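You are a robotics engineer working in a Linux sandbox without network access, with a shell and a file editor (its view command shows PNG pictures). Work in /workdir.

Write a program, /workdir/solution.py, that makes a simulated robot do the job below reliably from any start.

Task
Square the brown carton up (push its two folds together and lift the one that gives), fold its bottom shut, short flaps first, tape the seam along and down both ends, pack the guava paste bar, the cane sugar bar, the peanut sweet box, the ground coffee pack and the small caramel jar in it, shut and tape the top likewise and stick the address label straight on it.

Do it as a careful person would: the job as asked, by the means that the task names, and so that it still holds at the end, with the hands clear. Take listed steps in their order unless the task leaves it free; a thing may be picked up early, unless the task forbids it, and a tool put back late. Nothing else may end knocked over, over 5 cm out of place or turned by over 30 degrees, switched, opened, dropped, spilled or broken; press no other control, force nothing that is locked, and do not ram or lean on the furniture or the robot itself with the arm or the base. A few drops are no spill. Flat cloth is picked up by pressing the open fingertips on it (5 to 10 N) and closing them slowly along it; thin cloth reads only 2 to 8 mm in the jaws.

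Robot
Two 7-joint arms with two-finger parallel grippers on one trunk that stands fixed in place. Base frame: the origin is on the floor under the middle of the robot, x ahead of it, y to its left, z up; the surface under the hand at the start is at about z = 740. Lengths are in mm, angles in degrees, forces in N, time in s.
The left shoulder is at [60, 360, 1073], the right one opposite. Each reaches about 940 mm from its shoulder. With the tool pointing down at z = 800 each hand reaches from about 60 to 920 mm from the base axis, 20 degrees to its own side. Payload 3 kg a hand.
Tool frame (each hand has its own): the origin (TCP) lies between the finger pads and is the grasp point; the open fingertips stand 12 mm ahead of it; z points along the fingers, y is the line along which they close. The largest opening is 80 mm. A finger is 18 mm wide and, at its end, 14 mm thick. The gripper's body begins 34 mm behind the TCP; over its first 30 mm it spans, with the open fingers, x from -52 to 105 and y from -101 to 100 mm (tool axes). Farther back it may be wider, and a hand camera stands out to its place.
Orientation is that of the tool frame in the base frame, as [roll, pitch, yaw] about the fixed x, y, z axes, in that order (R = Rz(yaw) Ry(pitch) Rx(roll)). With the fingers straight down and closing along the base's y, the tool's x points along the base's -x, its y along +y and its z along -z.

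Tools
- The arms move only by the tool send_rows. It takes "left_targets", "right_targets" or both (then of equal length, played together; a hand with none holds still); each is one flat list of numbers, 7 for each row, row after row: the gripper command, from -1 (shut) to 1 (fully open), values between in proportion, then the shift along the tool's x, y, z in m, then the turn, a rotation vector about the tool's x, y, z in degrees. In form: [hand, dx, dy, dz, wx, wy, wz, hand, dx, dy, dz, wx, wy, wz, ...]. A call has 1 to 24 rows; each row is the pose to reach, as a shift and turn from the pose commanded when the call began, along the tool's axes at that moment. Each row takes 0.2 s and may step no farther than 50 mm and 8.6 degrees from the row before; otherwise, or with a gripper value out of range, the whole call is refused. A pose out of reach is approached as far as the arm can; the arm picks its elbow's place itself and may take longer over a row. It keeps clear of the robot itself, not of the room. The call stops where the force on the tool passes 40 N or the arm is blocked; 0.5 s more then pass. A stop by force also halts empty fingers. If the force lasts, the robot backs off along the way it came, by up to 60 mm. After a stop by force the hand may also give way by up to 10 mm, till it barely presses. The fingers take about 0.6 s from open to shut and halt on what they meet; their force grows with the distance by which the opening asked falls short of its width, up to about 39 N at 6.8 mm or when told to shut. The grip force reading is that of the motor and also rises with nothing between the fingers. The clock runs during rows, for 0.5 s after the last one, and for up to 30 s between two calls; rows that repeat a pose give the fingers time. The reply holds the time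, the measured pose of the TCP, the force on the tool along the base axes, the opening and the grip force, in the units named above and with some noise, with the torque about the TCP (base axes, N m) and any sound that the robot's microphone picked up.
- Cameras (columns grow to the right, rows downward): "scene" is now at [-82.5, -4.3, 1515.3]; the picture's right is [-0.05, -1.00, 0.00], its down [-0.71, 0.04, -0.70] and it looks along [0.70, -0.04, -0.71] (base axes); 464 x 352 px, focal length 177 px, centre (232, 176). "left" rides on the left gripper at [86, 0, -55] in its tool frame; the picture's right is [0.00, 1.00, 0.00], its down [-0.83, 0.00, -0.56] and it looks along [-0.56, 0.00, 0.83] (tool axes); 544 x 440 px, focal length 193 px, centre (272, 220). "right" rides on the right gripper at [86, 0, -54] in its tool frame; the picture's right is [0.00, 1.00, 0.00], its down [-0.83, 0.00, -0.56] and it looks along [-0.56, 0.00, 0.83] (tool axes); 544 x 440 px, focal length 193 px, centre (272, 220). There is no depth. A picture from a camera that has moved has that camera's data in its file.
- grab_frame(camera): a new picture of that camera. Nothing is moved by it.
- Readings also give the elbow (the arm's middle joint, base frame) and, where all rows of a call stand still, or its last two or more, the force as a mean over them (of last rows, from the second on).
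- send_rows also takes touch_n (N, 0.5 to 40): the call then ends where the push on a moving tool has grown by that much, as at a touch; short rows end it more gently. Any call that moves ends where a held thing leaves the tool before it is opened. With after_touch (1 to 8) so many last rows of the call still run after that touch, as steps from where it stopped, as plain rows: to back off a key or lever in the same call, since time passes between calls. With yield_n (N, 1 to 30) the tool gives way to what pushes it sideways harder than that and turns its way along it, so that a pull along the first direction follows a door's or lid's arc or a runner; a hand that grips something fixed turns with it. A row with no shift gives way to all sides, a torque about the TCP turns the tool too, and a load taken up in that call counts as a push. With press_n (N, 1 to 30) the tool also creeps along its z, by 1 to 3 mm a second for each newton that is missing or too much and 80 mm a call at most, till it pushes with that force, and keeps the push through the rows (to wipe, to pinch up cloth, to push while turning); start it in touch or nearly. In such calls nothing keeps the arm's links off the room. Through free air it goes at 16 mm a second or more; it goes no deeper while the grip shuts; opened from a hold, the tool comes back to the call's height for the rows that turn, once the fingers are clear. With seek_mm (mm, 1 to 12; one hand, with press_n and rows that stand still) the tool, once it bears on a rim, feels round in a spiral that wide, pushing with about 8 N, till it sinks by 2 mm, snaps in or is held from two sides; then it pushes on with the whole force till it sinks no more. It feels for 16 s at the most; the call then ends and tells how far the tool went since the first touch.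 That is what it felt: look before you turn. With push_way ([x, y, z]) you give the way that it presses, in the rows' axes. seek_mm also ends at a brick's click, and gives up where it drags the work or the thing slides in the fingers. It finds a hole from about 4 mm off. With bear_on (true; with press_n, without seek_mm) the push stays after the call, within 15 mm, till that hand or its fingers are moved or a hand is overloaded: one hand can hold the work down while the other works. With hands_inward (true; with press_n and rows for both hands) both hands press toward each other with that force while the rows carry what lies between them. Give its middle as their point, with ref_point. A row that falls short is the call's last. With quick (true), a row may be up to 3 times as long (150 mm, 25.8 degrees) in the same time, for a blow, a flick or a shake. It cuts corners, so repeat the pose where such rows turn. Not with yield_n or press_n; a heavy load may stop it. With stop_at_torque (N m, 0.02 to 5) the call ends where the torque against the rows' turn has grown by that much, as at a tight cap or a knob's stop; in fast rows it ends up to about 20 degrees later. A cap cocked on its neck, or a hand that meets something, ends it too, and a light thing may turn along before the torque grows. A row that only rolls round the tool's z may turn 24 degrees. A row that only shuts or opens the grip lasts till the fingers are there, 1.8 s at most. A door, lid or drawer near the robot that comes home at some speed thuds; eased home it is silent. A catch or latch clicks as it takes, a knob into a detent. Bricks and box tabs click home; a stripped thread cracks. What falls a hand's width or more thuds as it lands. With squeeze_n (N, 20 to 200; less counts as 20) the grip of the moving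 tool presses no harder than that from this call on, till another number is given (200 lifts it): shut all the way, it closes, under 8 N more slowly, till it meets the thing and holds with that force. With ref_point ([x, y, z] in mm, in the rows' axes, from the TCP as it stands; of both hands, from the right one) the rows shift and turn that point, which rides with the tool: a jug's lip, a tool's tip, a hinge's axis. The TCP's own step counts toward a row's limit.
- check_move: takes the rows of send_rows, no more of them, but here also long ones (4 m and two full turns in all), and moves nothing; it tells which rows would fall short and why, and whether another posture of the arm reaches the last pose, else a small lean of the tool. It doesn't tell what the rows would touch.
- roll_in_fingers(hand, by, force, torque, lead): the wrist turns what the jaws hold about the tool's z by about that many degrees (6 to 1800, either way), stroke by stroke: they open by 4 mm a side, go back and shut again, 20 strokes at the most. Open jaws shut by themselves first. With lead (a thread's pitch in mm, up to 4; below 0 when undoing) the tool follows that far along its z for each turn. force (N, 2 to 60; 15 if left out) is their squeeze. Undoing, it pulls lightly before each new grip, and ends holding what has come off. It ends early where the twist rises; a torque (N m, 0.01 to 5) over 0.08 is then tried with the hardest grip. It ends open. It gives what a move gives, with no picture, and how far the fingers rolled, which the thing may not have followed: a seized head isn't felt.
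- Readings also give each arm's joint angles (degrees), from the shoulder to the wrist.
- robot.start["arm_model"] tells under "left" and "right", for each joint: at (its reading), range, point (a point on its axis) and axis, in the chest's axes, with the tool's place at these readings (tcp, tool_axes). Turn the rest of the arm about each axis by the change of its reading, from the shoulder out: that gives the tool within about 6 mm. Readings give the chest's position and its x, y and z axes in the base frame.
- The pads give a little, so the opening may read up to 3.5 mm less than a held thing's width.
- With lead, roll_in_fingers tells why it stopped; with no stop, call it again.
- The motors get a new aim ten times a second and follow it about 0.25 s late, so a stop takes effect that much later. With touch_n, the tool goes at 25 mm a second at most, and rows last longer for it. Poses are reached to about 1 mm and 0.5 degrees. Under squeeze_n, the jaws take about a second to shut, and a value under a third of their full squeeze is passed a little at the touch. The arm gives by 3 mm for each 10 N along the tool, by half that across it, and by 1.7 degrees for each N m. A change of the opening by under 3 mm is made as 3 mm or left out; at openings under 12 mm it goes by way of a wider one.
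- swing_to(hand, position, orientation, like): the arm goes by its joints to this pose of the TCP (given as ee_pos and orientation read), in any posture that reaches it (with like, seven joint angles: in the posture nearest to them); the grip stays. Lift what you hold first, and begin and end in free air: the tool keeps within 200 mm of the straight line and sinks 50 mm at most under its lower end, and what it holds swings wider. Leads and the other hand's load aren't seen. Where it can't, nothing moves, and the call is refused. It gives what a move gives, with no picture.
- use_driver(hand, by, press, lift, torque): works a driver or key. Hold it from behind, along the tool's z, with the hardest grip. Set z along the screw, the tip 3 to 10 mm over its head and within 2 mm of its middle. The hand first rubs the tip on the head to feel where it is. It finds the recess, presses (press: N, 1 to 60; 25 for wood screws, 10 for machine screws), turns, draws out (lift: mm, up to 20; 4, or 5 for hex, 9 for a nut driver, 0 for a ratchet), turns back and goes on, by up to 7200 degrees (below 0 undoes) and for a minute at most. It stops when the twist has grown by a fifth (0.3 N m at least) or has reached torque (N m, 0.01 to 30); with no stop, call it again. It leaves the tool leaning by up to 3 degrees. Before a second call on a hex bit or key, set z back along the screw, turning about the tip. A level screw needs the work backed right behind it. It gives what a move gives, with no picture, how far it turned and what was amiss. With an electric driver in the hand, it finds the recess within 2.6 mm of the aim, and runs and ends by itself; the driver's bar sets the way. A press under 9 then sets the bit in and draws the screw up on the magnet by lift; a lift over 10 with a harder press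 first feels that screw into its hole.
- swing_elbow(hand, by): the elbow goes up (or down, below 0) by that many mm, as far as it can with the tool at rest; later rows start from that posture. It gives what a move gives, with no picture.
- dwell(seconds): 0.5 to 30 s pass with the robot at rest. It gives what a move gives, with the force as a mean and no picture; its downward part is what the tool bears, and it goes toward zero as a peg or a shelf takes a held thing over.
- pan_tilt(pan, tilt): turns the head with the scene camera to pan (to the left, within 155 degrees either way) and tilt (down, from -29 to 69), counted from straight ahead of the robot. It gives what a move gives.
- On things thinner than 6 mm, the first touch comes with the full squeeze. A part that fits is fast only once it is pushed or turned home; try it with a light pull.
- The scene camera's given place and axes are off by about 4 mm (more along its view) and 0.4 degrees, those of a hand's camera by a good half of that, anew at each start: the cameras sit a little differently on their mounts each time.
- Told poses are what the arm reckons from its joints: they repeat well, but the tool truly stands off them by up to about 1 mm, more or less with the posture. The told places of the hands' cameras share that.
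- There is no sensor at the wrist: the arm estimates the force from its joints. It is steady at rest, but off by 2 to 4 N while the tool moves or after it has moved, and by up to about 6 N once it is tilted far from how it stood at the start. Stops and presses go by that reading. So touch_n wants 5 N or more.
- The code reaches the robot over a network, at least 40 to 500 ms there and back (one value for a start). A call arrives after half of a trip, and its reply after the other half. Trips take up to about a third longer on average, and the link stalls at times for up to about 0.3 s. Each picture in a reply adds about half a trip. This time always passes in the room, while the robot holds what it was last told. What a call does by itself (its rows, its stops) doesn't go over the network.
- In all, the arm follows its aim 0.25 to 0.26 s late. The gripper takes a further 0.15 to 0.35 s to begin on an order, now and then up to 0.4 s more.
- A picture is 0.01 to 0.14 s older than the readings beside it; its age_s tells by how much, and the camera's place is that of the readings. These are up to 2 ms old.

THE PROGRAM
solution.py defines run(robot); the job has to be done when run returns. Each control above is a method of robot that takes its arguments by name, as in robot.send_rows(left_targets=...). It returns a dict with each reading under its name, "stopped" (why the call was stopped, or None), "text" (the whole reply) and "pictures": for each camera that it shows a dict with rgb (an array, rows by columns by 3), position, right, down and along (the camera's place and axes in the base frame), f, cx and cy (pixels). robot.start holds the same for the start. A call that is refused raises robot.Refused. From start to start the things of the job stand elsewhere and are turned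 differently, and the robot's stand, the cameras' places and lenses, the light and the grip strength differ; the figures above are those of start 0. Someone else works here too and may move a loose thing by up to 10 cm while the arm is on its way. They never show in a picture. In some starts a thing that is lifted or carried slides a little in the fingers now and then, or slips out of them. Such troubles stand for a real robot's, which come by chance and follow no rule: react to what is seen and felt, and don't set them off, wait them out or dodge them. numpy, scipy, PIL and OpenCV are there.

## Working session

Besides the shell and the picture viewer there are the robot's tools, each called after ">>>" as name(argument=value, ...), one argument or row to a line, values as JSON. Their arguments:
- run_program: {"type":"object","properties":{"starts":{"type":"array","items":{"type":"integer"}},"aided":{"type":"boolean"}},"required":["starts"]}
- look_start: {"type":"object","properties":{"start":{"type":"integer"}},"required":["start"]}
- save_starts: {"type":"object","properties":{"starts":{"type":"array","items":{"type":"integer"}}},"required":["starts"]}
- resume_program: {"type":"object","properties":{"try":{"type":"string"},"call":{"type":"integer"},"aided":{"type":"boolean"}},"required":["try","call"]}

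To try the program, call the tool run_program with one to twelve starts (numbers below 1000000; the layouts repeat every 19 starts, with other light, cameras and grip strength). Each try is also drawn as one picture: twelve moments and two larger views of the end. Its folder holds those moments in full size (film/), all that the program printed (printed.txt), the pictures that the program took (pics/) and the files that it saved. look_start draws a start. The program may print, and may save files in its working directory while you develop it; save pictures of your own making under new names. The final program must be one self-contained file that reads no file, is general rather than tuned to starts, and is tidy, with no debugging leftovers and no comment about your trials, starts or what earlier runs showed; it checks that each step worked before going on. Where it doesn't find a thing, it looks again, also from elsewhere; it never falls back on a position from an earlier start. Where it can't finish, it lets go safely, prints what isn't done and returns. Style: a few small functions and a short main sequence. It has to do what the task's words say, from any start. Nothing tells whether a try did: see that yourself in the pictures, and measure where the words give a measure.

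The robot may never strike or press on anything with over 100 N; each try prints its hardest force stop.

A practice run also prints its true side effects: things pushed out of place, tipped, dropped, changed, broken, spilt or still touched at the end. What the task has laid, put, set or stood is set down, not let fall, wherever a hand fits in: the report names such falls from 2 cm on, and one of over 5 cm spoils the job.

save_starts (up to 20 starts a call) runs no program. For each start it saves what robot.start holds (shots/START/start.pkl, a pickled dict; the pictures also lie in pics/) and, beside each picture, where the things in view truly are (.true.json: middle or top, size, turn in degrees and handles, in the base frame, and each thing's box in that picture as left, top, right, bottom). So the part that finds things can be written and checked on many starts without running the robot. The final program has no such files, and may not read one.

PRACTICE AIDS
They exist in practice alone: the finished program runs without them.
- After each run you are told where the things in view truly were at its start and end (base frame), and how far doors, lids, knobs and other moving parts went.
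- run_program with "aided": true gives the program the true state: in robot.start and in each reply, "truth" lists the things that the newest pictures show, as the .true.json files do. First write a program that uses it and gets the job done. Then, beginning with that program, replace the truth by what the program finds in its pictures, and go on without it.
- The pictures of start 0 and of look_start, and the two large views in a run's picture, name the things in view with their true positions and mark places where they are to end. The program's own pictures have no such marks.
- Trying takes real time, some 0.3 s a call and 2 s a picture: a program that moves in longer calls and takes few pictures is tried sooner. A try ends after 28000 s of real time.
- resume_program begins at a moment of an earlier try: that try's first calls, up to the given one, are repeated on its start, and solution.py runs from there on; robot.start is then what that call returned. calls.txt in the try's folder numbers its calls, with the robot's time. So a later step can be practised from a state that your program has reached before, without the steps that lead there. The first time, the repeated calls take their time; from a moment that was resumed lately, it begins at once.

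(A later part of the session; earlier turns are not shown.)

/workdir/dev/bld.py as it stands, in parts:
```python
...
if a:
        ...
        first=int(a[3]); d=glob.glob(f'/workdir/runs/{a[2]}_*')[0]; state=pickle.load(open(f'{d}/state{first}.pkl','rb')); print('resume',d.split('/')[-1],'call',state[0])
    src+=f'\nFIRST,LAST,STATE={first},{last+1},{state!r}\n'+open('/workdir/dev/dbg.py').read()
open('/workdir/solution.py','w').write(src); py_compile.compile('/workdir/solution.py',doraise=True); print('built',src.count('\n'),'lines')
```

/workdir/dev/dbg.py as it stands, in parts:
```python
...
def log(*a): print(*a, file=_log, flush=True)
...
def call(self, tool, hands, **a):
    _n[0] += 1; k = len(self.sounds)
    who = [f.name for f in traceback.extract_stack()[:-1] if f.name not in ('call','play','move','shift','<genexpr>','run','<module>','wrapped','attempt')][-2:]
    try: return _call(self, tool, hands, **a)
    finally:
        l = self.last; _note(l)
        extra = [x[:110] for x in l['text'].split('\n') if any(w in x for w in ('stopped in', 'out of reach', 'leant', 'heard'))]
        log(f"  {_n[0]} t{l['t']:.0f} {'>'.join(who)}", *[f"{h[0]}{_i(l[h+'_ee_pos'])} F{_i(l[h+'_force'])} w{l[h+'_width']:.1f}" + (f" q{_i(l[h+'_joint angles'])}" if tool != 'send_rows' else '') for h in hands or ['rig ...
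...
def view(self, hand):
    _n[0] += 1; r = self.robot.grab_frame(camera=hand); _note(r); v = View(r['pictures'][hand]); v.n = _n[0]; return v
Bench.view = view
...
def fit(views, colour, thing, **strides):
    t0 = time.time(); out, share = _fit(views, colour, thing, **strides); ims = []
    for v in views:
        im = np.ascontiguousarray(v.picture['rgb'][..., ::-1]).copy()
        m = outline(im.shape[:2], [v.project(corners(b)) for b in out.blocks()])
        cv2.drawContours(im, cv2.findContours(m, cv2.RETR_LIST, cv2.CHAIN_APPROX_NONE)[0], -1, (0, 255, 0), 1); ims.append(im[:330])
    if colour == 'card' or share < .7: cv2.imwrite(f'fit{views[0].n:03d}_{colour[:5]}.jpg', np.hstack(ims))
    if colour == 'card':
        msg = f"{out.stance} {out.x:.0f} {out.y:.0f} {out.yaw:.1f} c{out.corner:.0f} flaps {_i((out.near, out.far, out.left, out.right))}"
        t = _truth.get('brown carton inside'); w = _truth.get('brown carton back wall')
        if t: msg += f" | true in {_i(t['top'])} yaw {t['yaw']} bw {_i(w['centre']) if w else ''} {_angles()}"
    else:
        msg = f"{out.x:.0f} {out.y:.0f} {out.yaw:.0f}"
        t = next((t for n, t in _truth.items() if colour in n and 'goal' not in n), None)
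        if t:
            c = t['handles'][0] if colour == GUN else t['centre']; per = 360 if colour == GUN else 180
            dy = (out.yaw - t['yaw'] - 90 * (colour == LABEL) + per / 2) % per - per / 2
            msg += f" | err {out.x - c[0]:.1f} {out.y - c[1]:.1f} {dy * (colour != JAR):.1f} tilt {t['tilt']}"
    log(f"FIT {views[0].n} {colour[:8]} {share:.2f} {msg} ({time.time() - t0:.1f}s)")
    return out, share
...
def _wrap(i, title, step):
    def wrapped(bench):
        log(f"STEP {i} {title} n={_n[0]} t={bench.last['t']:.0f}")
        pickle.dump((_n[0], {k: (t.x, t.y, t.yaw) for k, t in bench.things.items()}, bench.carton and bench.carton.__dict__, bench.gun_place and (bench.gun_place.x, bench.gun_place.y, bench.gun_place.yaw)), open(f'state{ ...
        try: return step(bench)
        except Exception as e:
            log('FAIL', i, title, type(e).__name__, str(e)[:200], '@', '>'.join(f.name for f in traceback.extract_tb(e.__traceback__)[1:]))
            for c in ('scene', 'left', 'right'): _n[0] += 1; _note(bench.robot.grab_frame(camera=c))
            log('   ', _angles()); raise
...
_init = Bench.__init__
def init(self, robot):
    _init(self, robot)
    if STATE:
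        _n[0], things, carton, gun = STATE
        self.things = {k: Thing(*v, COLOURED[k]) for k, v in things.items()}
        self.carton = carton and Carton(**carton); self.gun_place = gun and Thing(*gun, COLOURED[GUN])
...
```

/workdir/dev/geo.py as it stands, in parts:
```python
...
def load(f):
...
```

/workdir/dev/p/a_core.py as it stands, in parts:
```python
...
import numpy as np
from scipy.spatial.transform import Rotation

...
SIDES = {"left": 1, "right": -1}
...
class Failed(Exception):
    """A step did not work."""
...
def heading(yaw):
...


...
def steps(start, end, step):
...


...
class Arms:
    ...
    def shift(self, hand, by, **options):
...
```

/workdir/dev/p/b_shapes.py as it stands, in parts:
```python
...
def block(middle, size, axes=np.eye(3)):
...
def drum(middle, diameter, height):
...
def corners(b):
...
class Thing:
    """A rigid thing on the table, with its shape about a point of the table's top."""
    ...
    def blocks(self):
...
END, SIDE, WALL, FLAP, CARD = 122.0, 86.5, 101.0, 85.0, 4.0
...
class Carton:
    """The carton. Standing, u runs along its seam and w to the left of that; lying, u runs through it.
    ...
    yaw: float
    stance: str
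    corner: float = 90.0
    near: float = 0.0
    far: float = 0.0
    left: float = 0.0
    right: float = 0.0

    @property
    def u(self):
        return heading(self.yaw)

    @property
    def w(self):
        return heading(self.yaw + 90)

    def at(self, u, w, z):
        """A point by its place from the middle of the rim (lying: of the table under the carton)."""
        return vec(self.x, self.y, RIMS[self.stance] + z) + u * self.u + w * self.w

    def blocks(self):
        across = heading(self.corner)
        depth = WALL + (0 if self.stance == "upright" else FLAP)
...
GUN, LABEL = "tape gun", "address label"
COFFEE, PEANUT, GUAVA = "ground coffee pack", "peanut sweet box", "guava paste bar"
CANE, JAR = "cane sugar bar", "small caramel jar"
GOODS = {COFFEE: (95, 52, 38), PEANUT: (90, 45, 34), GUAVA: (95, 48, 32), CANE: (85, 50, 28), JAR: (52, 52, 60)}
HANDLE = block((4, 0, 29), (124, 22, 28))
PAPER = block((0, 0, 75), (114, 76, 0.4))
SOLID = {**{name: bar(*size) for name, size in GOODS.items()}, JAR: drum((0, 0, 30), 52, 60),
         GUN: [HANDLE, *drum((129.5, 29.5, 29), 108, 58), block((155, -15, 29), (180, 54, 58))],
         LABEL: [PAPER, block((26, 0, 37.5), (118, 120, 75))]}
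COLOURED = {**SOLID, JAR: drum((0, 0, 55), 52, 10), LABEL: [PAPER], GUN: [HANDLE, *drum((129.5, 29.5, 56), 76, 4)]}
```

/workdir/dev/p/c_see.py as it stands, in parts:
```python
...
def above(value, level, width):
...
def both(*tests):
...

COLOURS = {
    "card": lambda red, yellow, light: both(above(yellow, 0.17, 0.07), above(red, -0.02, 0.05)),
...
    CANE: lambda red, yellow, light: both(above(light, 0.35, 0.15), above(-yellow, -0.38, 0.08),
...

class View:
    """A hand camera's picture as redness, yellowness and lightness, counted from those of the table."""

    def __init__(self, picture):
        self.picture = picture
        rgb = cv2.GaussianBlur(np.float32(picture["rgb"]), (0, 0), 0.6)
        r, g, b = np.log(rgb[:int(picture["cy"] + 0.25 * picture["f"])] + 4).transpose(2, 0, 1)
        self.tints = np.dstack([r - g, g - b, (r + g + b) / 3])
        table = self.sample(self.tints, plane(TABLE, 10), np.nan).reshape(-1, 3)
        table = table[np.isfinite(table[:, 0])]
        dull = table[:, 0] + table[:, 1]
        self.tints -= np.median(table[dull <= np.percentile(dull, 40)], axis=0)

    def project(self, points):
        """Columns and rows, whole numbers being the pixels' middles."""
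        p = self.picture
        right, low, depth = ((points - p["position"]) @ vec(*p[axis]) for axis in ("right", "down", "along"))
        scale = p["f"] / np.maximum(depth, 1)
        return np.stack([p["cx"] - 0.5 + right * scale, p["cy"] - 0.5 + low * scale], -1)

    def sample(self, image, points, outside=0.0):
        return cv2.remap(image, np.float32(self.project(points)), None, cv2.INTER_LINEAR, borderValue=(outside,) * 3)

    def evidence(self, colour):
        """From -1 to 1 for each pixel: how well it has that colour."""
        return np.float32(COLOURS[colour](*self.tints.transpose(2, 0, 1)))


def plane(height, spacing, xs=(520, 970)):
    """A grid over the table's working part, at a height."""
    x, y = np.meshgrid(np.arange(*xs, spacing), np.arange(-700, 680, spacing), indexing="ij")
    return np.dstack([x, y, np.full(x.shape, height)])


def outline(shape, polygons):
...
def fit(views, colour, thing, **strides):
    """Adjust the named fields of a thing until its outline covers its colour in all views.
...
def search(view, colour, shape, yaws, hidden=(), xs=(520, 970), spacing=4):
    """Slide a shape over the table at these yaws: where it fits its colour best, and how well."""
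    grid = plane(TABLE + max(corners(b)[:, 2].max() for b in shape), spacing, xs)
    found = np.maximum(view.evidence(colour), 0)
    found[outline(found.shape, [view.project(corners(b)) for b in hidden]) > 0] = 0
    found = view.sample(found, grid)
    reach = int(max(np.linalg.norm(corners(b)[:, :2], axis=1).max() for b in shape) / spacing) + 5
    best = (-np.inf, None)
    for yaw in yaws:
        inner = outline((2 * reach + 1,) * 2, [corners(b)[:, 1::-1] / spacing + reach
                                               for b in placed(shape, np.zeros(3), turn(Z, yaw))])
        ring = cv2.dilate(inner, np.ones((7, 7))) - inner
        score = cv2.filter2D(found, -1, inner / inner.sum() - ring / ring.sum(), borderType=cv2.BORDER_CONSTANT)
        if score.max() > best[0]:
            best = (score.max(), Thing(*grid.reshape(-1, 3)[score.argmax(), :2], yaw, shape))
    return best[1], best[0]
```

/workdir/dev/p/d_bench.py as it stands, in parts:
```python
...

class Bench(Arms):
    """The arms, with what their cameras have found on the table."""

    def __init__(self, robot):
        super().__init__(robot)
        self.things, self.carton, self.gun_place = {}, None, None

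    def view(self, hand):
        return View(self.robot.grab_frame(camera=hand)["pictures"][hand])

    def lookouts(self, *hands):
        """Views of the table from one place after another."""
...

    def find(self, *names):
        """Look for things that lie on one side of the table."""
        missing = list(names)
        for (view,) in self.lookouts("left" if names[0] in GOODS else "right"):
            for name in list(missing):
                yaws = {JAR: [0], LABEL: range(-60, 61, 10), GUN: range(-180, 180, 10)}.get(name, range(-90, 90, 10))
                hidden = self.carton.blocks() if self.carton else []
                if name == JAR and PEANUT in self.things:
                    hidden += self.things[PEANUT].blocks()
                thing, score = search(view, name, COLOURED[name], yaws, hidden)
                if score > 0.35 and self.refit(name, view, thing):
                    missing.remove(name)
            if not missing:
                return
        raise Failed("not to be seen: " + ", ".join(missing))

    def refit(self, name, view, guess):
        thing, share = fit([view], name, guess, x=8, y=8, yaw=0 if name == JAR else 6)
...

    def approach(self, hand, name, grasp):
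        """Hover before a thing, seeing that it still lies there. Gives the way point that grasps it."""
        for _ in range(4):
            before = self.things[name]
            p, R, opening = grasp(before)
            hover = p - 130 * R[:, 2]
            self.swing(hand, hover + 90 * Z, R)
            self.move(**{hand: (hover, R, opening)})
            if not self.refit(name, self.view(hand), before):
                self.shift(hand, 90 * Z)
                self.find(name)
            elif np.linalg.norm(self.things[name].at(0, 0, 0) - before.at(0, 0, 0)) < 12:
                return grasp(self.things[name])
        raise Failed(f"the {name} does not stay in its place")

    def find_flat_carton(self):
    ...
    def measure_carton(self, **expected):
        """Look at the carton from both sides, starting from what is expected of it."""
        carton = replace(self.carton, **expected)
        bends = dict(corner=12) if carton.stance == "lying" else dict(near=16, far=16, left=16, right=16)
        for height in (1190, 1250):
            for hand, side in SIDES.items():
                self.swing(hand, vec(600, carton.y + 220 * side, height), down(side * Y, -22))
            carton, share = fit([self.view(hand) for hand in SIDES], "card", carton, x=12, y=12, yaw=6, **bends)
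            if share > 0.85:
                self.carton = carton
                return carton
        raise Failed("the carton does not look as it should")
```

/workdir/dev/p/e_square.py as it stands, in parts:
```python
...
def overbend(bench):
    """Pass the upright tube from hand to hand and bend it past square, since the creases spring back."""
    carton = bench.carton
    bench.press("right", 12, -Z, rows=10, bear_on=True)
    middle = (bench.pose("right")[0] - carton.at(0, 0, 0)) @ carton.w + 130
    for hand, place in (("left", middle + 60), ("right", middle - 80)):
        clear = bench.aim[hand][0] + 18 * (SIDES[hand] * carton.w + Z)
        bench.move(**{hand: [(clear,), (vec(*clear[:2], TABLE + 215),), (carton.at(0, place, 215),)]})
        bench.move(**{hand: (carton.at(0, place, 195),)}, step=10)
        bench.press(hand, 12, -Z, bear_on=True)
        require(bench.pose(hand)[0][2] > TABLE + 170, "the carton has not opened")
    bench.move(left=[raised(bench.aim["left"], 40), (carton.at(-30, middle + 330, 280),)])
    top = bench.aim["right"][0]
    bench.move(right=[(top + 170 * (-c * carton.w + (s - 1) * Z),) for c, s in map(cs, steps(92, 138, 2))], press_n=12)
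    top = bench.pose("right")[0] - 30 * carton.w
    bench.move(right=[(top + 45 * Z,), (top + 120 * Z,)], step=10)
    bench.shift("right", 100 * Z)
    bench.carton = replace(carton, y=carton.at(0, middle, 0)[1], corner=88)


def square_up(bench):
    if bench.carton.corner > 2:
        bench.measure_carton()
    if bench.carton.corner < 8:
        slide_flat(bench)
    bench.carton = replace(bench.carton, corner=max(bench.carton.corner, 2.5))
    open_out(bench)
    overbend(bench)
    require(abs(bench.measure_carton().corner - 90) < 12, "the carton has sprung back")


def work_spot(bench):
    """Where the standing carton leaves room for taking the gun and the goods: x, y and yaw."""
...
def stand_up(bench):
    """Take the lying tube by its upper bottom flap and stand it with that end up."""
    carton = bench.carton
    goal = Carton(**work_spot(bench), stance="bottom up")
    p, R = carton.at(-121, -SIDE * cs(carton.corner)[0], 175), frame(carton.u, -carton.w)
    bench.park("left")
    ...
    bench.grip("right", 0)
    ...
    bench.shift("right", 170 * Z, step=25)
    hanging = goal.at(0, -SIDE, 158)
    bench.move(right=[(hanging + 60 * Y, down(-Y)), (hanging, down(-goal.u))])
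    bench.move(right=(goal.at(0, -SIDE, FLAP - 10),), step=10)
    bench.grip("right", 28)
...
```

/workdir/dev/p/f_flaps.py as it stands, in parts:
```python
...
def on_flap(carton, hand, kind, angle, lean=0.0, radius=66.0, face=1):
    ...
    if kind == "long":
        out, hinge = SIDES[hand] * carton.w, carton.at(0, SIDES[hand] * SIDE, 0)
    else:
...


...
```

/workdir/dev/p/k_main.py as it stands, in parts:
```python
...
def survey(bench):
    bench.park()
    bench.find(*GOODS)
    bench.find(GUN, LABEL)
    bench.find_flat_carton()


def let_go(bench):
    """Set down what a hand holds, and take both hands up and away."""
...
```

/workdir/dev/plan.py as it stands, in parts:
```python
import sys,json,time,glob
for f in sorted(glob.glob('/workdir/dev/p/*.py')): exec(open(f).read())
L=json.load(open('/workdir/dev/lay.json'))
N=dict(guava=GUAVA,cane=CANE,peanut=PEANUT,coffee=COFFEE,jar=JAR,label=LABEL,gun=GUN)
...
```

```bash
cd /workdir/dev && sed -n '12,50p' ../runs/090_start0/log.txt | cut -c1-170; R=../runs/090_start0; python3 - <<'E'
import cv2,numpy as np
R='/workdir/runs/090_start0/'
a=cv2.imread(R+'fit041_card.jpg'); b=cv2.imread(R+'fit005_card.jpg')
cv2.imwrite('/tmp/m.png',np.vstack([b,a]))
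E
grep -n "range(90" ../runs/05[2-5]*/solution.py | head -3; grep -A1 "^\[13[0-9]\]\|^\[14[0-9]\]" ../runs/05[23]*/log.txt | cut -c1-250
```

```text
STEP 1 square the carton up n=6 t=4
FIT 7 card 0.98 lying 706 -11 -0.2 c2 flaps [0 0 0 0] | true in [665 75 828] yaw -90.0 bw [710 -95 752] lw=2 (0.1s)
  9 t12 square_up>slide_flat l[678 110 774] F[0 1 0] w60.0 r[676 -132 777] F[0 -1 -1] w60.0
  10 t14 square_up>slide_flat l[677 109 764] F[0 2 3] w60.0 r[676 -131 766] F[-2 -1 6] w60.0
  11 t16 square_up>slide_flat l[558 81 764] F[5 3 3] w60.0 r[557 -159 766] F[3 -2 3] w60.0
  12 t18 square_up>slide_flat l[556 80 912] F[1 0 -1] w60.0 r[556 -160 910] F[0 -2 -2] w60.0
  13 t20 lookouts>swing l[620 329 1100] F[1 1 0] w60.0 q[5 1 -2 113 0 66 3]
  14 t22 lookouts>swing r[620 -330 1100] F[0 -2 -2] w60.0 q[10 1 -7 113 0 66 3]
FIT 15 card 0.98 lying 590 -38 1.6 c2 flaps [0 0 0 0] | true in [548 48 828] yaw -88.0 bw [597 -121 752] lw=2 (0.1s)
  17 t26 open_out>swing l[585 186 914] F[2 1 0] w60.0 q[18 14 0 126 0 40 -70]
  18 t29 open_out>swing r[597 -263 916] F[-1 -1 -1] w60.0 q[5 12 6 128 -2 40 -80]
  19 t31 square_up>open_out l[584 186 753] F[3 -1 -1] w50.0 r[597 -263 754] F[0 -1 0] w50.0
  20 t32 square_up>open_out l[584 175 754] F[1 3 -1] w50.0 r[596 -252 755] F[-1 -4 -1] w50.0
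  21 t34 open_out>press r[596 -242 755] F[0 -25 0] w50.0
  22 t36 square_up>open_out r[596 -240 762] F[1 -26 0] w50.0
  23 t38 square_up>open_out r[596 -239 775] F[1 -25 1] w50.0
  24 t40 square_up>open_out r[596 -234 797] F[1 -22 3] w50.0
  25 t42 square_up>open_out r[596 -224 823] F[1 -18 6] w50.0
  26 t44 square_up>open_out l[585 156 753] F[-1 12 1] w49.8 r[595 -229 860] F[-1 -9 4] w50.0
  27 t46 square_up>open_out l[587 173 758] F[0 13 8] w50.0 r[593 -141 907] F[0 -9 8] w50.0
  28 t49 overbend>press r[593 -140 907] F[0 -9 11] w50.0
  29 t52 square_up>overbend l[588 49 955] F[1 0 -1] w50.0
  30 t53 square_up>overbend l[587 50 935] F[1 -1 0] w50.0
  31 t56 overbend>press l[588 49 930] F[-3 0 13] w50.2
  32 t58 square_up>overbend r[591 -90 952] F[-1 0 1] w50.0
  33 t60 square_up>overbend r[591 -90 934] F[-1 -1 0] w50.0
  34 t62 overbend>press r[592 -89 929] F[-3 -3 12] w50.4
  35 t65 square_up>overbend l[552 320 1018] F[1 0 -1] w50.0
  36 t70 square_up>overbend r[589 35 880] F[-2 -4 10] w50.2
  37 t75 square_up>overbend r[588 7 998] F[1 -2 -1] w50.0
  38 t76 square_up>overbend r[588 8 1098] F[0 0 -2] w50.0
  39 t78 measure_carton>swing l[600 208 1191] F[2 1 -1] w50.0 q[13 -3 -4 107 22 74 -87]
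  40 t80 measure_carton>swing r[600 -231 1190] F[0 1 -2] w50.0 q[-3 -4 9 108 23 75 -90]
FIT 41 card 0.95 lying 594 -28 1.9 c71 flaps [0 0 0 0] | true in [549 -5 828] yaw -88.0 bw [596 -54 908] lw=73 (0.2s)
FAIL 1 square the carton up Failed the carton has sprung back @ square_up>require
    lw=73
../runs/052_start17/solution.py:151:    rel(range(90,137,2),12)
../runs/053_start17/solution.py:151:    rel(range(90,137,2),12)
../runs/054_start17/solution.py:151:    rel(range(90,137,2),12)
../runs/053_start17/log.txt:[136] t=49.6 r:[585.1  28.3 879.5] F[-1.2  1.   5.4] w50.2
../runs/053_start17/log.txt-       bbf=0 btf=0 bw=45 fbf=0.2 ftf=0.1 lbf=0 ltf=0 lw=135 inside [542.0, -11.0, 828.0] yaw -90.0 tilt 
```

View /tmp/m.png

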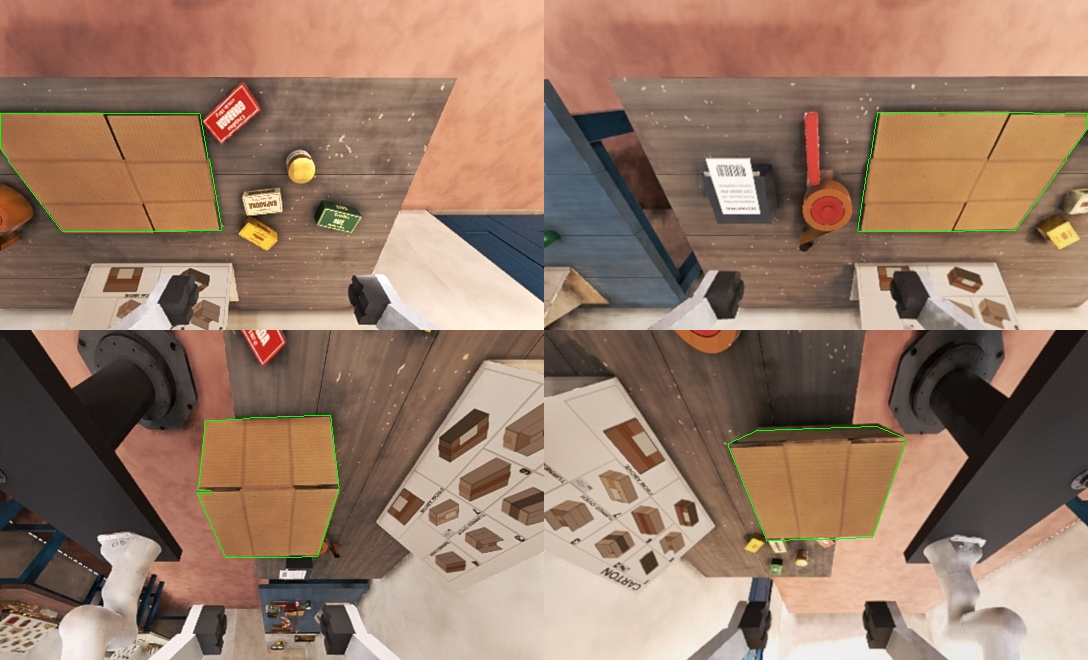

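```bash
cd /workdir/dev && python3 - <<'E'
s=open('p/c_see.py').read()
s=s.replace('''        """From -1 to 1 for each pixel: how well it has that colour."""
        return np.float32(COLOURS[colour](*self.tints.transpose(2, 0, 1)))''','''        """From -1 to 1 for each pixel: how well it has that colour, print and creases aside."""
        found = np.float32(COLOURS[colour](*self.tints.transpose(2, 0, 1)))
        return cv2.morphologyEx(found, cv2.MORPH_CLOSE, cv2.getStructuringElement(cv2.MORPH_ELLIPSE, (5, 5)))''')
s=s.replace("inner / inner.sum() - ring / ring.sum()","inner / inner.sum() - 1.3 * ring / ring.sum()")
s=s.replace("np.arange(-700, 680, spacing)","np.arange(-720, 720, spacing)")
open('p/c_see.py','w').write(s)
E
cat > vt2.py <<'E'
import sys,json,time,glob
for f in sorted(glob.glob('/workdir/dev/p/*.py')): exec(open(f).read().replace('0.25 * picture["f"]','0.75 * picture["f"]'))
np.set_printoptions(precision=1,suppress=True,linewidth=200)
L=json.load(open('/workdir/dev/lay.json'))
N=dict(coffee=COFFEE,peanut=PEANUT,guava=GUAVA,cane=CANE,jar=JAR)
def pic(f):
    c=json.load(open(f[:-4]+'.json')); c={k:np.array(v) for k,v in c.items()}; c['rgb']=cv2.imread(f)[...,::-1]; return c
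for s in map(int,sys.argv[1:]):
    l=L[str(s%19)]; p=pic(f'/workdir/shots/{s}/pics/000_left.png')
    m=np.zeros(p['rgb'].shape[:2],np.uint8)
    for sg in (1,-1): cv2.fillConvexPoly(m,np.int32([(272+sg*x,y) for x,y in ((62,268),(112,268),(215,380),(105,380),(62,322))]),1)
    m[372:]=1; p['rgb']=np.ascontiguousarray(p['rgb']); v=View(p); v.tints[m[:len(v.tints)]>0]=0
    o=f'{s:3d}'; pe=[]
    for k,n in N.items():
        true=Thing(*l[k],SOLID[n]); om=outline(m.shape,[v.project(corners(b)) for b in true.blocks()])
        t,q=search(v,n,COLOURED[n],[0] if n==JAR else range(-90,90,10),Carton(*l['flat'],'lying',2).blocks()+(pe if n==JAR else []))
        t,sh=fit([v],n,t,x=8,y=8,yaw=0 if n==JAR else 6)
        if n==PEANUT: pe=true.blocks()
        if (om&m).sum()>3: o+=f' | {k[:3]} (hid {q:.2f}){"":9}'; continue
        o+=f' | {k[:3]} {t.x-true.x:3.0f} {t.y-true.y:3.0f} {0 if n==JAR else (t.yaw-true.yaw+90)%180-90:3.0f} {q:.2f} {sh:.2f}'
    print(o)
E
python3 vt2.py $(seq 0 18)
```

```text
  0 | cof (hid 0.43)          | pea -115 122 -17 0.55 0.61 | gua  -3   0  -0 0.58 0.74 | can  17  -1  -9 0.86 0.67 | jar   7   3   0 0.64 0.67
  1 | cof (hid 0.56)          | pea   1   0  -0 0.55 0.96 | gua   1  -0  -0 0.39 0.68 | can   2  -2   0 0.82 0.85 | jar   4   4   0 0.76 0.83
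  2 | cof   2   1   4 0.76 0.85 | pea (hid 0.70)          | gua   4   2   1 0.72 0.79 | can  16   1   2 0.76 0.69 | jar   6   4   0 0.36 0.46
  3 | cof   0   2   0 0.62 0.85 | pea   2   2  -0 0.70 0.98 | gua   1   2  -3 0.61 0.74 | can  15   1   9 0.79 0.66 | jar   1   4   0 0.75 0.87
  4 | cof (hid 0.34)          | pea -265  89  75 0.53 0.51 | gua -36 -630  -2 0.62 0.95 | can  10   7   6 0.84 0.74 | jar   4   1   0 0.78 0.84
  5 | cof  -2   0  -0 0.53 0.77 | pea -170 128 -18 0.53 0.99 | gua   2   2   0 0.59 0.72 | can   8   1   1 0.81 0.79 | jar (hid 0.59)         
  6 | cof  -6  -0   2 0.57 0.85 | pea  28 -636 -25 0.74 0.87 | gua  -5  -2   1 0.65 0.86 | can   8   1   4 0.79 0.66 | jar   1   2   0 0.65 0.75
  7 | cof (hid 0.49)          | pea -76 178 -44 0.56 0.47 | gua   3   2   3 0.60 0.69 | can  16   0  -4 0.85 0.75 | jar   4   2   0 0.72 0.72
  8 | cof  -2   1  -6 0.46 0.66 | pea -10   3  -3 0.52 0.98 | gua 302 -684 -44 0.54 0.46 | can  19  10   5 0.86 0.77 | jar   8   3   0 0.72 0.77
  9 | cof  -0   2  -1 0.60 0.89 | pea (hid 0.56)          | gua   0 -633 -77 0.61 0.91 | can   9   3   9 0.82 0.71 | jar   2   2   0 0.67 0.78
 10 | cof (hid 0.00)          | pea (hid 0.41)          | gua (hid 0.01)          | can  11 -13  26 0.82 0.48 | jar  43 -26   0 0.00 0.10
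 11 | cof   5  -4   0 0.54 0.79 | pea   6  -2  -2 0.69 0.96 | gua   4   0  -1 0.59 0.78 | can  18  -1  -3 0.78 0.74 | jar  44 133   0 0.36 0.47
 12 | cof (hid 0.00)          | pea (hid 0.12)          | gua   2  -2  -1 0.51 0.94 | can (hid 0.67)          | jar (hid 0.00)         
 13 | cof   3   2   5 0.67 0.86 | pea -150 185   8 0.67 0.96 | gua   3   0   0 0.51 0.64 | can  15  -2  -2 0.71 0.65 | jar   7   4   0 0.55 0.67
 14 | cof (hid 0.50)          | pea  -4 159 -75 0.56 0.74 | gua  -1   0   0 0.60 0.76 | can  10   0   6 0.67 0.62 | jar   0   4   0 0.59 0.72
 15 | cof  12   0  -3 0.66 0.78 | pea   6  -1   1 0.53 0.95 | gua (hid 0.00)          | can (hid 0.69)          | jar (hid 0.35)         
 16 | cof   4  -2  -0 0.86 0.85 | pea -270  46  22 0.73 0.95 | gua   6  -4   0 0.47 0.68 | can  20  -2  -2 0.65 0.67 | jar -258 -59   0 0.21 0.38
 17 | cof   0   3   2 0.55 0.71 | pea -148  66 -17 0.54 0.50 | gua  -1   4   1 0.50 0.87 | can   3   3   0 0.78 0.85 | jar   4   6   0 0.76 0.80
 18 | cof  -2   2   4 0.65 0.79 | pea -257 134  65 0.51 0.56 | gua   1   2   1 0.64 0.74 | can  15   2  -1 0.87 0.76 | jar   2   3   0 0.76 0.87
```

```bash
cd /workdir/dev && cat > /tmp/v.py <<'E'
import sys,json,glob
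for f in sorted(glob.glob('/workdir/dev/p/*.py')): exec(open(f).read().replace('0.25 * picture["f"]','0.75 * picture["f"]'))
def pic(f):
    c=json.load(open(f[:-4]+'.json')); c={k:np.array(v) for k,v in c.items()}; c['rgb']=cv2.imread(f)[...,::-1]; return c
rows=[]
for f in ('/workdir/runs/090_start0/pics/003_left.png','/workdir/shots/13/pics/000_left.png','/workdir/shots/8/pics/000_left.png','/workdir/shots/16/pics/000_left.png'):
    v=View(pic(f)); sl=(slice(70,270),slice(180,400)) if 'runs' in f else (slice(160,360),slice(180,400))
    r=[v.picture['rgb'][...,::-1][sl]]
    for n in (CANE,GUAVA,PEANUT,COFFEE): r.append(cv2.cvtColor(np.uint8((v.evidence(n)[sl]+1)*127),cv2.COLOR_GRAY2BGR))
    rows.append(np.hstack(r))
cv2.imwrite('/tmp/m.png',cv2.resize(np.vstack(rows),None,fx=1.5,fy=1.5))
E
ls ../runs/090_start0/pics | tr '\n' ' '; python3 /tmp/v.py
```

```text
000_left.json 000_left.png 000_right.json 000_right.png 000_scene.json 000_scene.png 003_left.json 003_left.png 004_right.json 004_right.png 006_left.json 006_left.png 007_right.json 007_right.png 008_left.json 008_left.png 009_right.json 009_right.png 018_left.json 018_left.png 019_right.json 019_right.png 053_left.json 053_left.png 054_right.json 054_right.png 055_scene.json 055_scene.png 056_left.json 056_left.png 057_right.json 057_right.png 
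```

View /tmp/m.png

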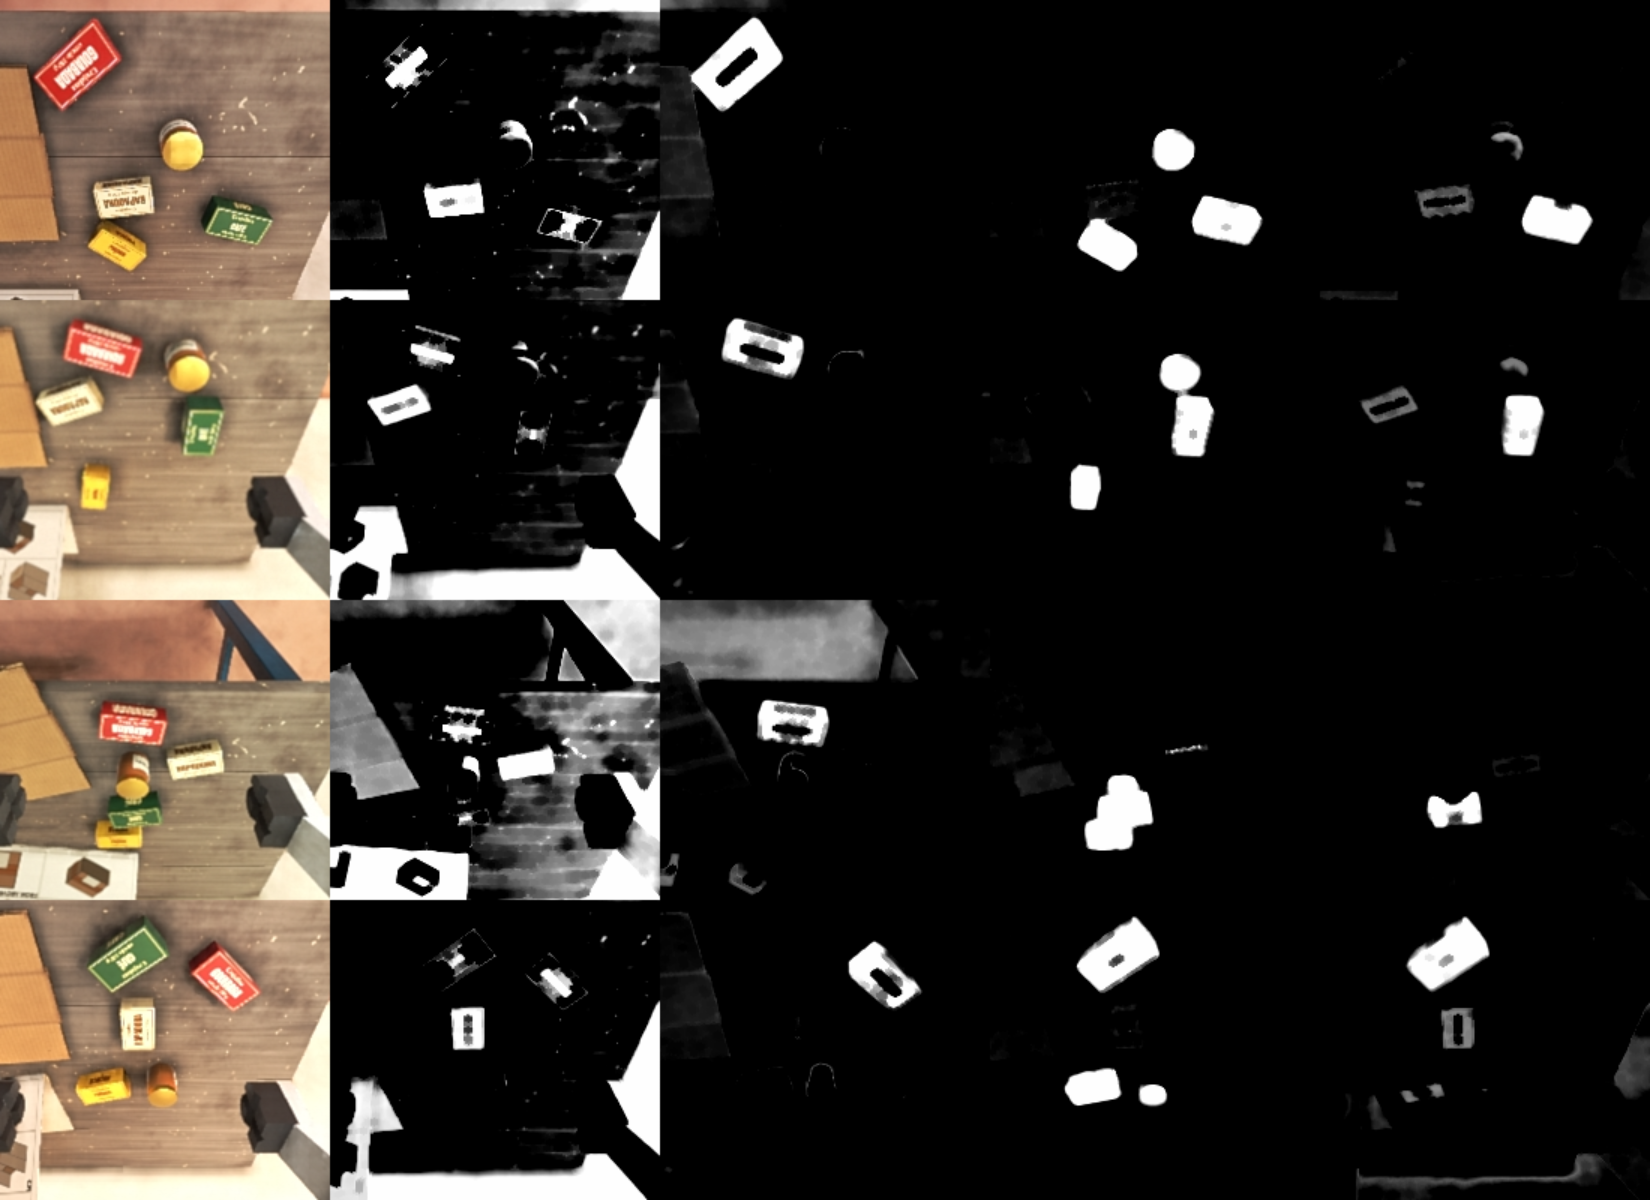

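```bash
cd /workdir/dev && python3 - <<'E'
s=open('p/c_see.py').read()
s=s.replace('''        return cv2.morphologyEx(found, cv2.MORPH_CLOSE, cv2.getStructuringElement(cv2.MORPH_ELLIPSE, (5, 5)))''','''        found = cv2.morphologyEx(found, cv2.MORPH_CLOSE, np.ones((3, 3)))
        inside = binary_erosion(binary_fill_holes(found > 0))
        return np.where(inside, np.float32(1), found)''')
s=s.replace('''        self.tints -= np.median(table[dull <= np.percentile(dull, 40)], axis=0)
''','''        self.tints[..., :2] -= np.median(table[dull <= np.percentile(dull, 40), :2], axis=0)
        self.tints[..., 2] -= cv2.medianBlur(np.uint8(45 * self.tints[..., 2]), 151) / 45
''')
i=s.index('COLOURS = {'); j=s.index('class View')
s=s[:i]+'''def is_yellow(red, yellow, light):
    return both(above(yellow - red, 0.3, 0.12), above(red, -0.15, 0.06), above(light, -0.15, 0.1))


COLOURS = {
    "card": lambda red, yellow, light: both(above(yellow, 0.17, 0.07), above(red, -0.02, 0.05)),
    GUN: lambda red, yellow, light: both(above(red, 0.55, 0.15), above(-yellow, -0.3, 0.1)),
    LABEL: lambda red, yellow, light: both(above(light, 0.3, 0.2), above(-yellow, -0.1, 0.05)),
    GUAVA: lambda red, yellow, light: both(above(red, 0.3, 0.15), above(-yellow, -0.25, 0.1)),
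    CANE: lambda red, yellow, light: both(above(light, 0.28, 0.15), above(-yellow, -0.38, 0.08), above(-red, -0.2, 0.08)),
    COFFEE: lambda red, yellow, light: both(above(-red, 0.16, 0.08), above(yellow, -0.02, 0.05), above(-light, -0.3, 0.1)),
    PEANUT: is_yellow,
    JAR: is_yellow,
}


'''+s[j:]
open('p/c_see.py','w').write(s)
s=open('p/a_core.py').read()
s=s.replace("from scipy.spatial","from scipy.ndimage import binary_erosion, binary_fill_holes\nfrom scipy.spatial")
open('p/a_core.py','w').write(s)
s=open('p/b_shapes.py').read()
s=s.replace('''COLOURED = {**SOLID, JAR: drum((0, 0, 55), 52, 10), LABEL: [PAPER], GUN: [HANDLE, *drum((129.5, 29.5, 56), 76, 4)]}''','''COLOURED = {**SOLID, CANE: [block((0, 0, 26), (85, 50, 4))], JAR: drum((0, 0, 56), 50, 8), LABEL: [PAPER],
            GUN: [HANDLE, *drum((129.5, 29.5, 56), 76, 4)]}''')
open('p/b_shapes.py','w').write(s)
E
sed -i "s/Carton(\*l\['flat'\],'lying',2).blocks()+/Carton(*l['flat'],'lying',2).blocks()+Thing(*l['gun'],SOLID[GUN]).blocks()+/" vt2.py; python3 vt2.py $(seq 0 18)
```

```text
  0 | cof (hid 0.43)          | pea   8   1   3 0.75 0.62 | gua  -3   0  -0 0.79 0.87 | can  -3  -0  -1 0.85 0.93 | jar   0   2   0 0.78 0.79
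  1 | cof (hid 0.63)          | pea  11   4   4 0.86 0.69 | gua   0   0  -2 0.41 0.70 | can  -0  -0  -0 0.90 0.98 | jar   2   2   0 0.85 0.91
  2 | cof   2   0   4 0.81 0.85 | pea (hid 0.85)          | gua   4   2   1 0.89 0.92 | can   2   4   1 0.87 0.95 | jar   9   2   0 0.63 0.64
  3 | cof   0   2   0 0.65 0.86 | pea   3   2  -1 0.84 0.86 | gua   2   1  -2 0.87 0.92 | can  -2   4  -0 0.84 0.95 | jar   0   3   0 0.85 0.95
  4 | cof (hid 0.33)          | pea   5   3   6 0.71 0.70 | gua   2   0   1 0.69 0.94 | can   0  -1   0 0.85 0.95 | jar   4   1   0 0.86 0.92
  5 | cof  -2   0  -0 0.62 0.80 | pea   0   3   5 0.79 0.66 | gua   2   2   0 0.80 0.88 | can  -1   3  -0 0.91 0.98 | jar (hid 0.67)         
  6 | cof  -6  -0   2 0.59 0.89 | pea  -3   0   2 0.68 0.93 | gua  -5  -0   1 0.81 0.99 | can  -4   1  -1 0.85 0.94 | jar  -2   1   0 0.77 0.87
  7 | cof (hid 0.52)          | pea  15   2   9 0.76 0.71 | gua   3   2   3 0.62 0.70 | can   3   0  -1 0.85 0.95 | jar   6   4   0 0.80 0.82
  8 | cof  -2   1  -6 0.47 0.66 | pea  -8   5   0 0.77 0.54 | gua  -4   1   1 0.54 0.76 | can  -3   2   0 0.87 0.93 | jar   4   2   0 0.72 0.84
  9 | cof  -0   2  -1 0.62 0.89 | pea (hid 0.64)          | gua   0  -0  -0 0.65 0.95 | can  -0   0   1 0.84 0.93 | jar   0   2   0 0.80 0.89
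 10 | cof (hid 0.00)          | pea (hid 0.21)          | gua (hid 0.01)          | can  -5   5  -4 0.83 0.87 | jar   9  -5   0 0.32 0.45
 11 | cof   5  -4   0 0.63 0.80 | pea  14   0  -2 0.86 0.85 | gua   4  -0  -1 0.80 0.93 | can   4  -1  -1 0.87 0.95 | jar   6  -1   0 0.57 0.59
 12 | cof (hid 0.00)          | pea (hid 0.00)          | gua   2  -3  -2 0.45 0.98 | can (hid 0.55)          | jar (hid 0.00)         
 13 | cof   3   2   5 0.72 0.87 | pea  22   0   4 0.83 0.79 | gua   3   0   0 0.55 0.64 | can   4   1   0 0.86 0.94 | jar   4   2   0 0.77 0.86
 14 | cof (hid 0.51)          | pea  17   4  13 0.76 0.67 | gua  -1   0   0 0.81 0.91 | can  -2   1  -1 0.89 0.97 | jar  -2   2   0 0.82 0.90
 15 | cof   9  -0  -5 0.66 0.77 | pea  16  -1  11 0.69 0.70 | gua (hid 0.00)          | can (hid 0.69)          | jar (hid 0.26)         
 16 | cof   4  -2  -0 0.89 0.87 | pea  27  -8   7 0.84 0.57 | gua   6  -3   2 0.49 0.66 | can   4  -2  -0 0.90 0.95 | jar  10  -2   0 0.62 0.64
 17 | cof  -2   3   5 0.70 0.77 | pea   1   4  -2 0.77 0.72 | gua  -1   4   1 0.65 0.90 | can  -3   4   0 0.89 0.98 | jar   2   4   0 0.85 0.90
 18 | cof  -2   2   4 0.76 0.82 | pea   7   4   5 0.73 0.72 | gua   1   2   1 0.84 0.87 | can  -0   3   1 0.86 0.97 | jar   1   3   0 0.83 0.94
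```

```bash
cd /workdir/dev && sed -i 's/above(red, -0.15, 0.06), above(light, -0.15, 0.1))/above(red, -0.12, 0.06), above(yellow, 0.3, 0.1))/' p/c_see.py; python3 vt2.py $(seq 0 18) | cut -d'|' -f1,3,6 | paste - - ; python3 - <<'E'
s=open('/workdir/dev/p/b_shapes.py').read()
s=s.replace('''    def at(self, u, w, z):
        """A point by''','''    @property
    def across(self):
        """From the middle to the left wall's middle."""
        return SIDE * heading(self.yaw + self.corner)

    def at(self, u, w, z):
        """A point by''')
open('/workdir/dev/p/b_shapes.py','w').write(s)
s=open('/workdir/dev/p/f_flaps.py').read()
s=s.replace("carton.at(0, SIDES[hand] * SIDE, 0)","carton.at(0, 0, 0) + SIDES[hand] * carton.across")
open('/workdir/dev/p/f_flaps.py','w').write(s)
s=open('/workdir/dev/p/e_square.py').read()
s=s.replace('''abs(bench.measure_carton().corner - 90) < 12''','''bench.measure_carton().corner > 55''')
s=s.replace('''goal = Carton(**work_spot(bench), stance="bottom up")''','''goal = Carton(**work_spot(bench), stance="bottom up", corner=carton.corner)''')
s=s.replace("hanging = goal.at(0, -SIDE, 158)","hanging = goal.at(0, 0, 158) - goal.across")
s=s.replace("(goal.at(0, -SIDE, FLAP - 10),)","(goal.at(0, 0, FLAP - 10) - goal.across,)")
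s=s.replace("steps(92, 138, 2)","steps(92, 136, 2)")
open('/workdir/dev/p/e_square.py','w').write(s)
s=open('/workdir/dev/p/d_bench.py').read()
s=s.replace('''bends = dict(corner=12) if carton.stance == "lying" else dict(near=16, far=16, left=16, right=16)''','''bends = {} if carton.stance == "lying" else dict(near=16, far=16, left=16, right=16)''')
s=s.replace("x=12, y=12, yaw=6, **bends)","x=12, y=12, yaw=6, corner=8, **bends)")
open('/workdir/dev/p/d_bench.py','w').write(s)
s=open('/workdir/dev/dbg.py').read()
s=s.replace("    _n[0] += 1; k = len(self.sounds)\n","").replace("_n[0] += 1; r =","r =").replace("_n[0] += 1; _note","_note")
s=s.replace('''    _init(self, robot)
''','''    class Counted:
        start, Refused = robot.start, robot.Refused
        def __getattr__(_, name):
            def f(**a):
                _n[0] += 1; return getattr(robot, name)(**a)
            return f
    _init(self, Counted())
''')
open('/workdir/dev/dbg.py','w').write(s)
E
head -12 ../runs/090_start0/calls.txt | cut -c1-150; ./bld.py dev
```

```text
  0 | pea -116 111 -36 0.54 0.49 | jar  -4   0   0 0.85 0.91	  1 | pea   1   0  -0 0.55 0.96 | jar   0  -0   0 0.78 0.89
  2 | pea (hid 0.70)          | jar  -4   4   0 0.80 0.82	  3 | pea   2   2  -0 0.70 0.98 | jar   0   2   0 0.71 0.85
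  4 | pea -256  97  76 0.53 0.52 | jar   2   0   0 0.89 0.97	  5 | pea  -4   3   1 0.50 0.92 | jar (hid 0.70)         
  6 | pea  -6  -1   1 0.63 0.96 | jar  -5  -0   0 0.85 0.95	  7 | pea -76 178 -44 0.56 0.47 | jar   2   0   0 0.84 0.94
  8 | pea -122  31  87 0.63 0.61 | jar  -1   2   0 0.74 0.96	  9 | pea (hid 0.56)          | jar  -2   0   0 0.84 0.94
 10 | pea (hid 0.43)          | jar  -6   5   0 0.69 0.73	 11 | pea   6  -2  -2 0.69 0.96 | jar  -1  -2   0 0.74 0.78
 12 | pea (hid 0.00)          | jar (hid 0.00)         	 13 | pea  10  -1   6 0.67 0.94 | jar   2   1   0 0.58 0.74
 14 | pea -245 141 -73 0.51 0.51 | jar  -4   0   0 0.82 0.93	 15 | pea   7  -1   1 0.53 0.95 | jar (hid 0.11)         
 16 | pea   6  -4   1 0.52 0.95 | jar   1  -4   0 0.78 0.83	 17 | pea  -2   2   1 0.58 0.92 | jar  -0   0   0 0.88 0.97
 18 | pea -257 134  65 0.51 0.56 | jar   0   2   0 0.86 0.96	
1 2.0 s swing_to
2 4.3 s swing_to
3 4.6 s grab_frame
4 5.4 s grab_frame
5 6.1 s grab_frame
6 6.5 s grab_frame
7 7.3 s grab_frame
8 7.7 s grab_frame
9 12.2 s send_rows
10 13.8 s send_rows
11 16.3 s send_rows
12 18.1 s send_rows
built 1220 lines
```

```bash
cd /workdir/dev && python3 - <<'E'
s=open('p/d_bench.py').read()
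i=s.index("    def find(self"); j=s.index("    def approach")
s=s[:i]+'''    def find(self, *names):
        """Look for things that lie on one side of the table."""
        missing = list(names)
        for (view,) in self.lookouts("left" if names[0] in GOODS else "right"):
            for name in list(missing):
                hidden = self.carton.blocks() if self.carton else []
                hidden += [b for other, thing in self.things.items()
                           if {name, other} in ALIKE and other not in missing for b in thing.blocks()]
                thing = spot(view, name, hidden)
                if thing:
                    self.things[name] = thing
                    missing.remove(name)
            if not missing:
                return
        raise Failed("not to be seen: " + ", ".join(missing))

'''+s[j:]
s=s.replace('''            if not self.refit(name, self.view(hand), before):
                self.shift(hand, 90 * Z)
                self.find(name)
            elif np.linalg.norm(self.things[name].at(0, 0, 0) - before.at(0, 0, 0)) < 12:
                return grasp(self.things[name])
''','''            self.things[name], share = fit_thing(self.view(hand), name, before)
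            if share < 0.8:
                self.shift(hand, 90 * Z)
                self.find(name)
            elif np.linalg.norm(self.things[name].at(0, 0, 0) - before.at(0, 0, 0)) < 12:
                return grasp(self.things[name])
''')
s=s.replace('''

class Bench''','''ALIKE = ({PEANUT, JAR}, {GUAVA, GUN}, {CANE, LABEL})


def fit_thing(view, name, guess):
    return fit([view], name, guess, x=8, y=8, yaw=0 if name == JAR else 6)


def spot(view, name, hidden):
    """The thing as it lies in a view, or None."""
    yaws = {JAR: [0], LABEL: range(-60, 61, 10), GUN: range(-180, 180, 10)}.get(name, range(-90, 90, 10))
    found = [(1.15, None)]
    for _ in range(3):
        guess, score = search(view, name, COLOURED[name], yaws, hidden)
        thing, share = fit_thing(view, name, guess)
        found.append((score + share if score > 0.35 and share > 0.65 else 0, thing))
        if score + share > 1.65:
            break
        hidden = hidden + guess.blocks()
    return max(found, key=lambda result: result[0])[1]


class Bench''',1)
open('p/d_bench.py','w').write(s)
s=open('p/k_main.py').read()
s=s.replace('''    bench.find(*GOODS)
    bench.find(GUN, LABEL)
    bench.find_flat_carton()
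''','''    bench.find_flat_carton()
    bench.find(GUN, LABEL)
    bench.find(*GOODS)
''')
open('p/k_main.py','w').write(s)
s=open('dbg.py').read()
s=s.replace("if colour == 'card' or share < .7: cv2","if colour == 'card': cv2")
s=s.replace('''    log(f"FIT {views[0].n} {colour[:8]} {share:.2f} {msg} ({time.time() - t0:.1f}s)")''','''    log(f"FIT {views[0].n} {colour[:8]} {share:.2f} {msg}")''')
open('dbg.py','w').write(s)
E
./bld.py dev
```

```text
built 1234 lines
```

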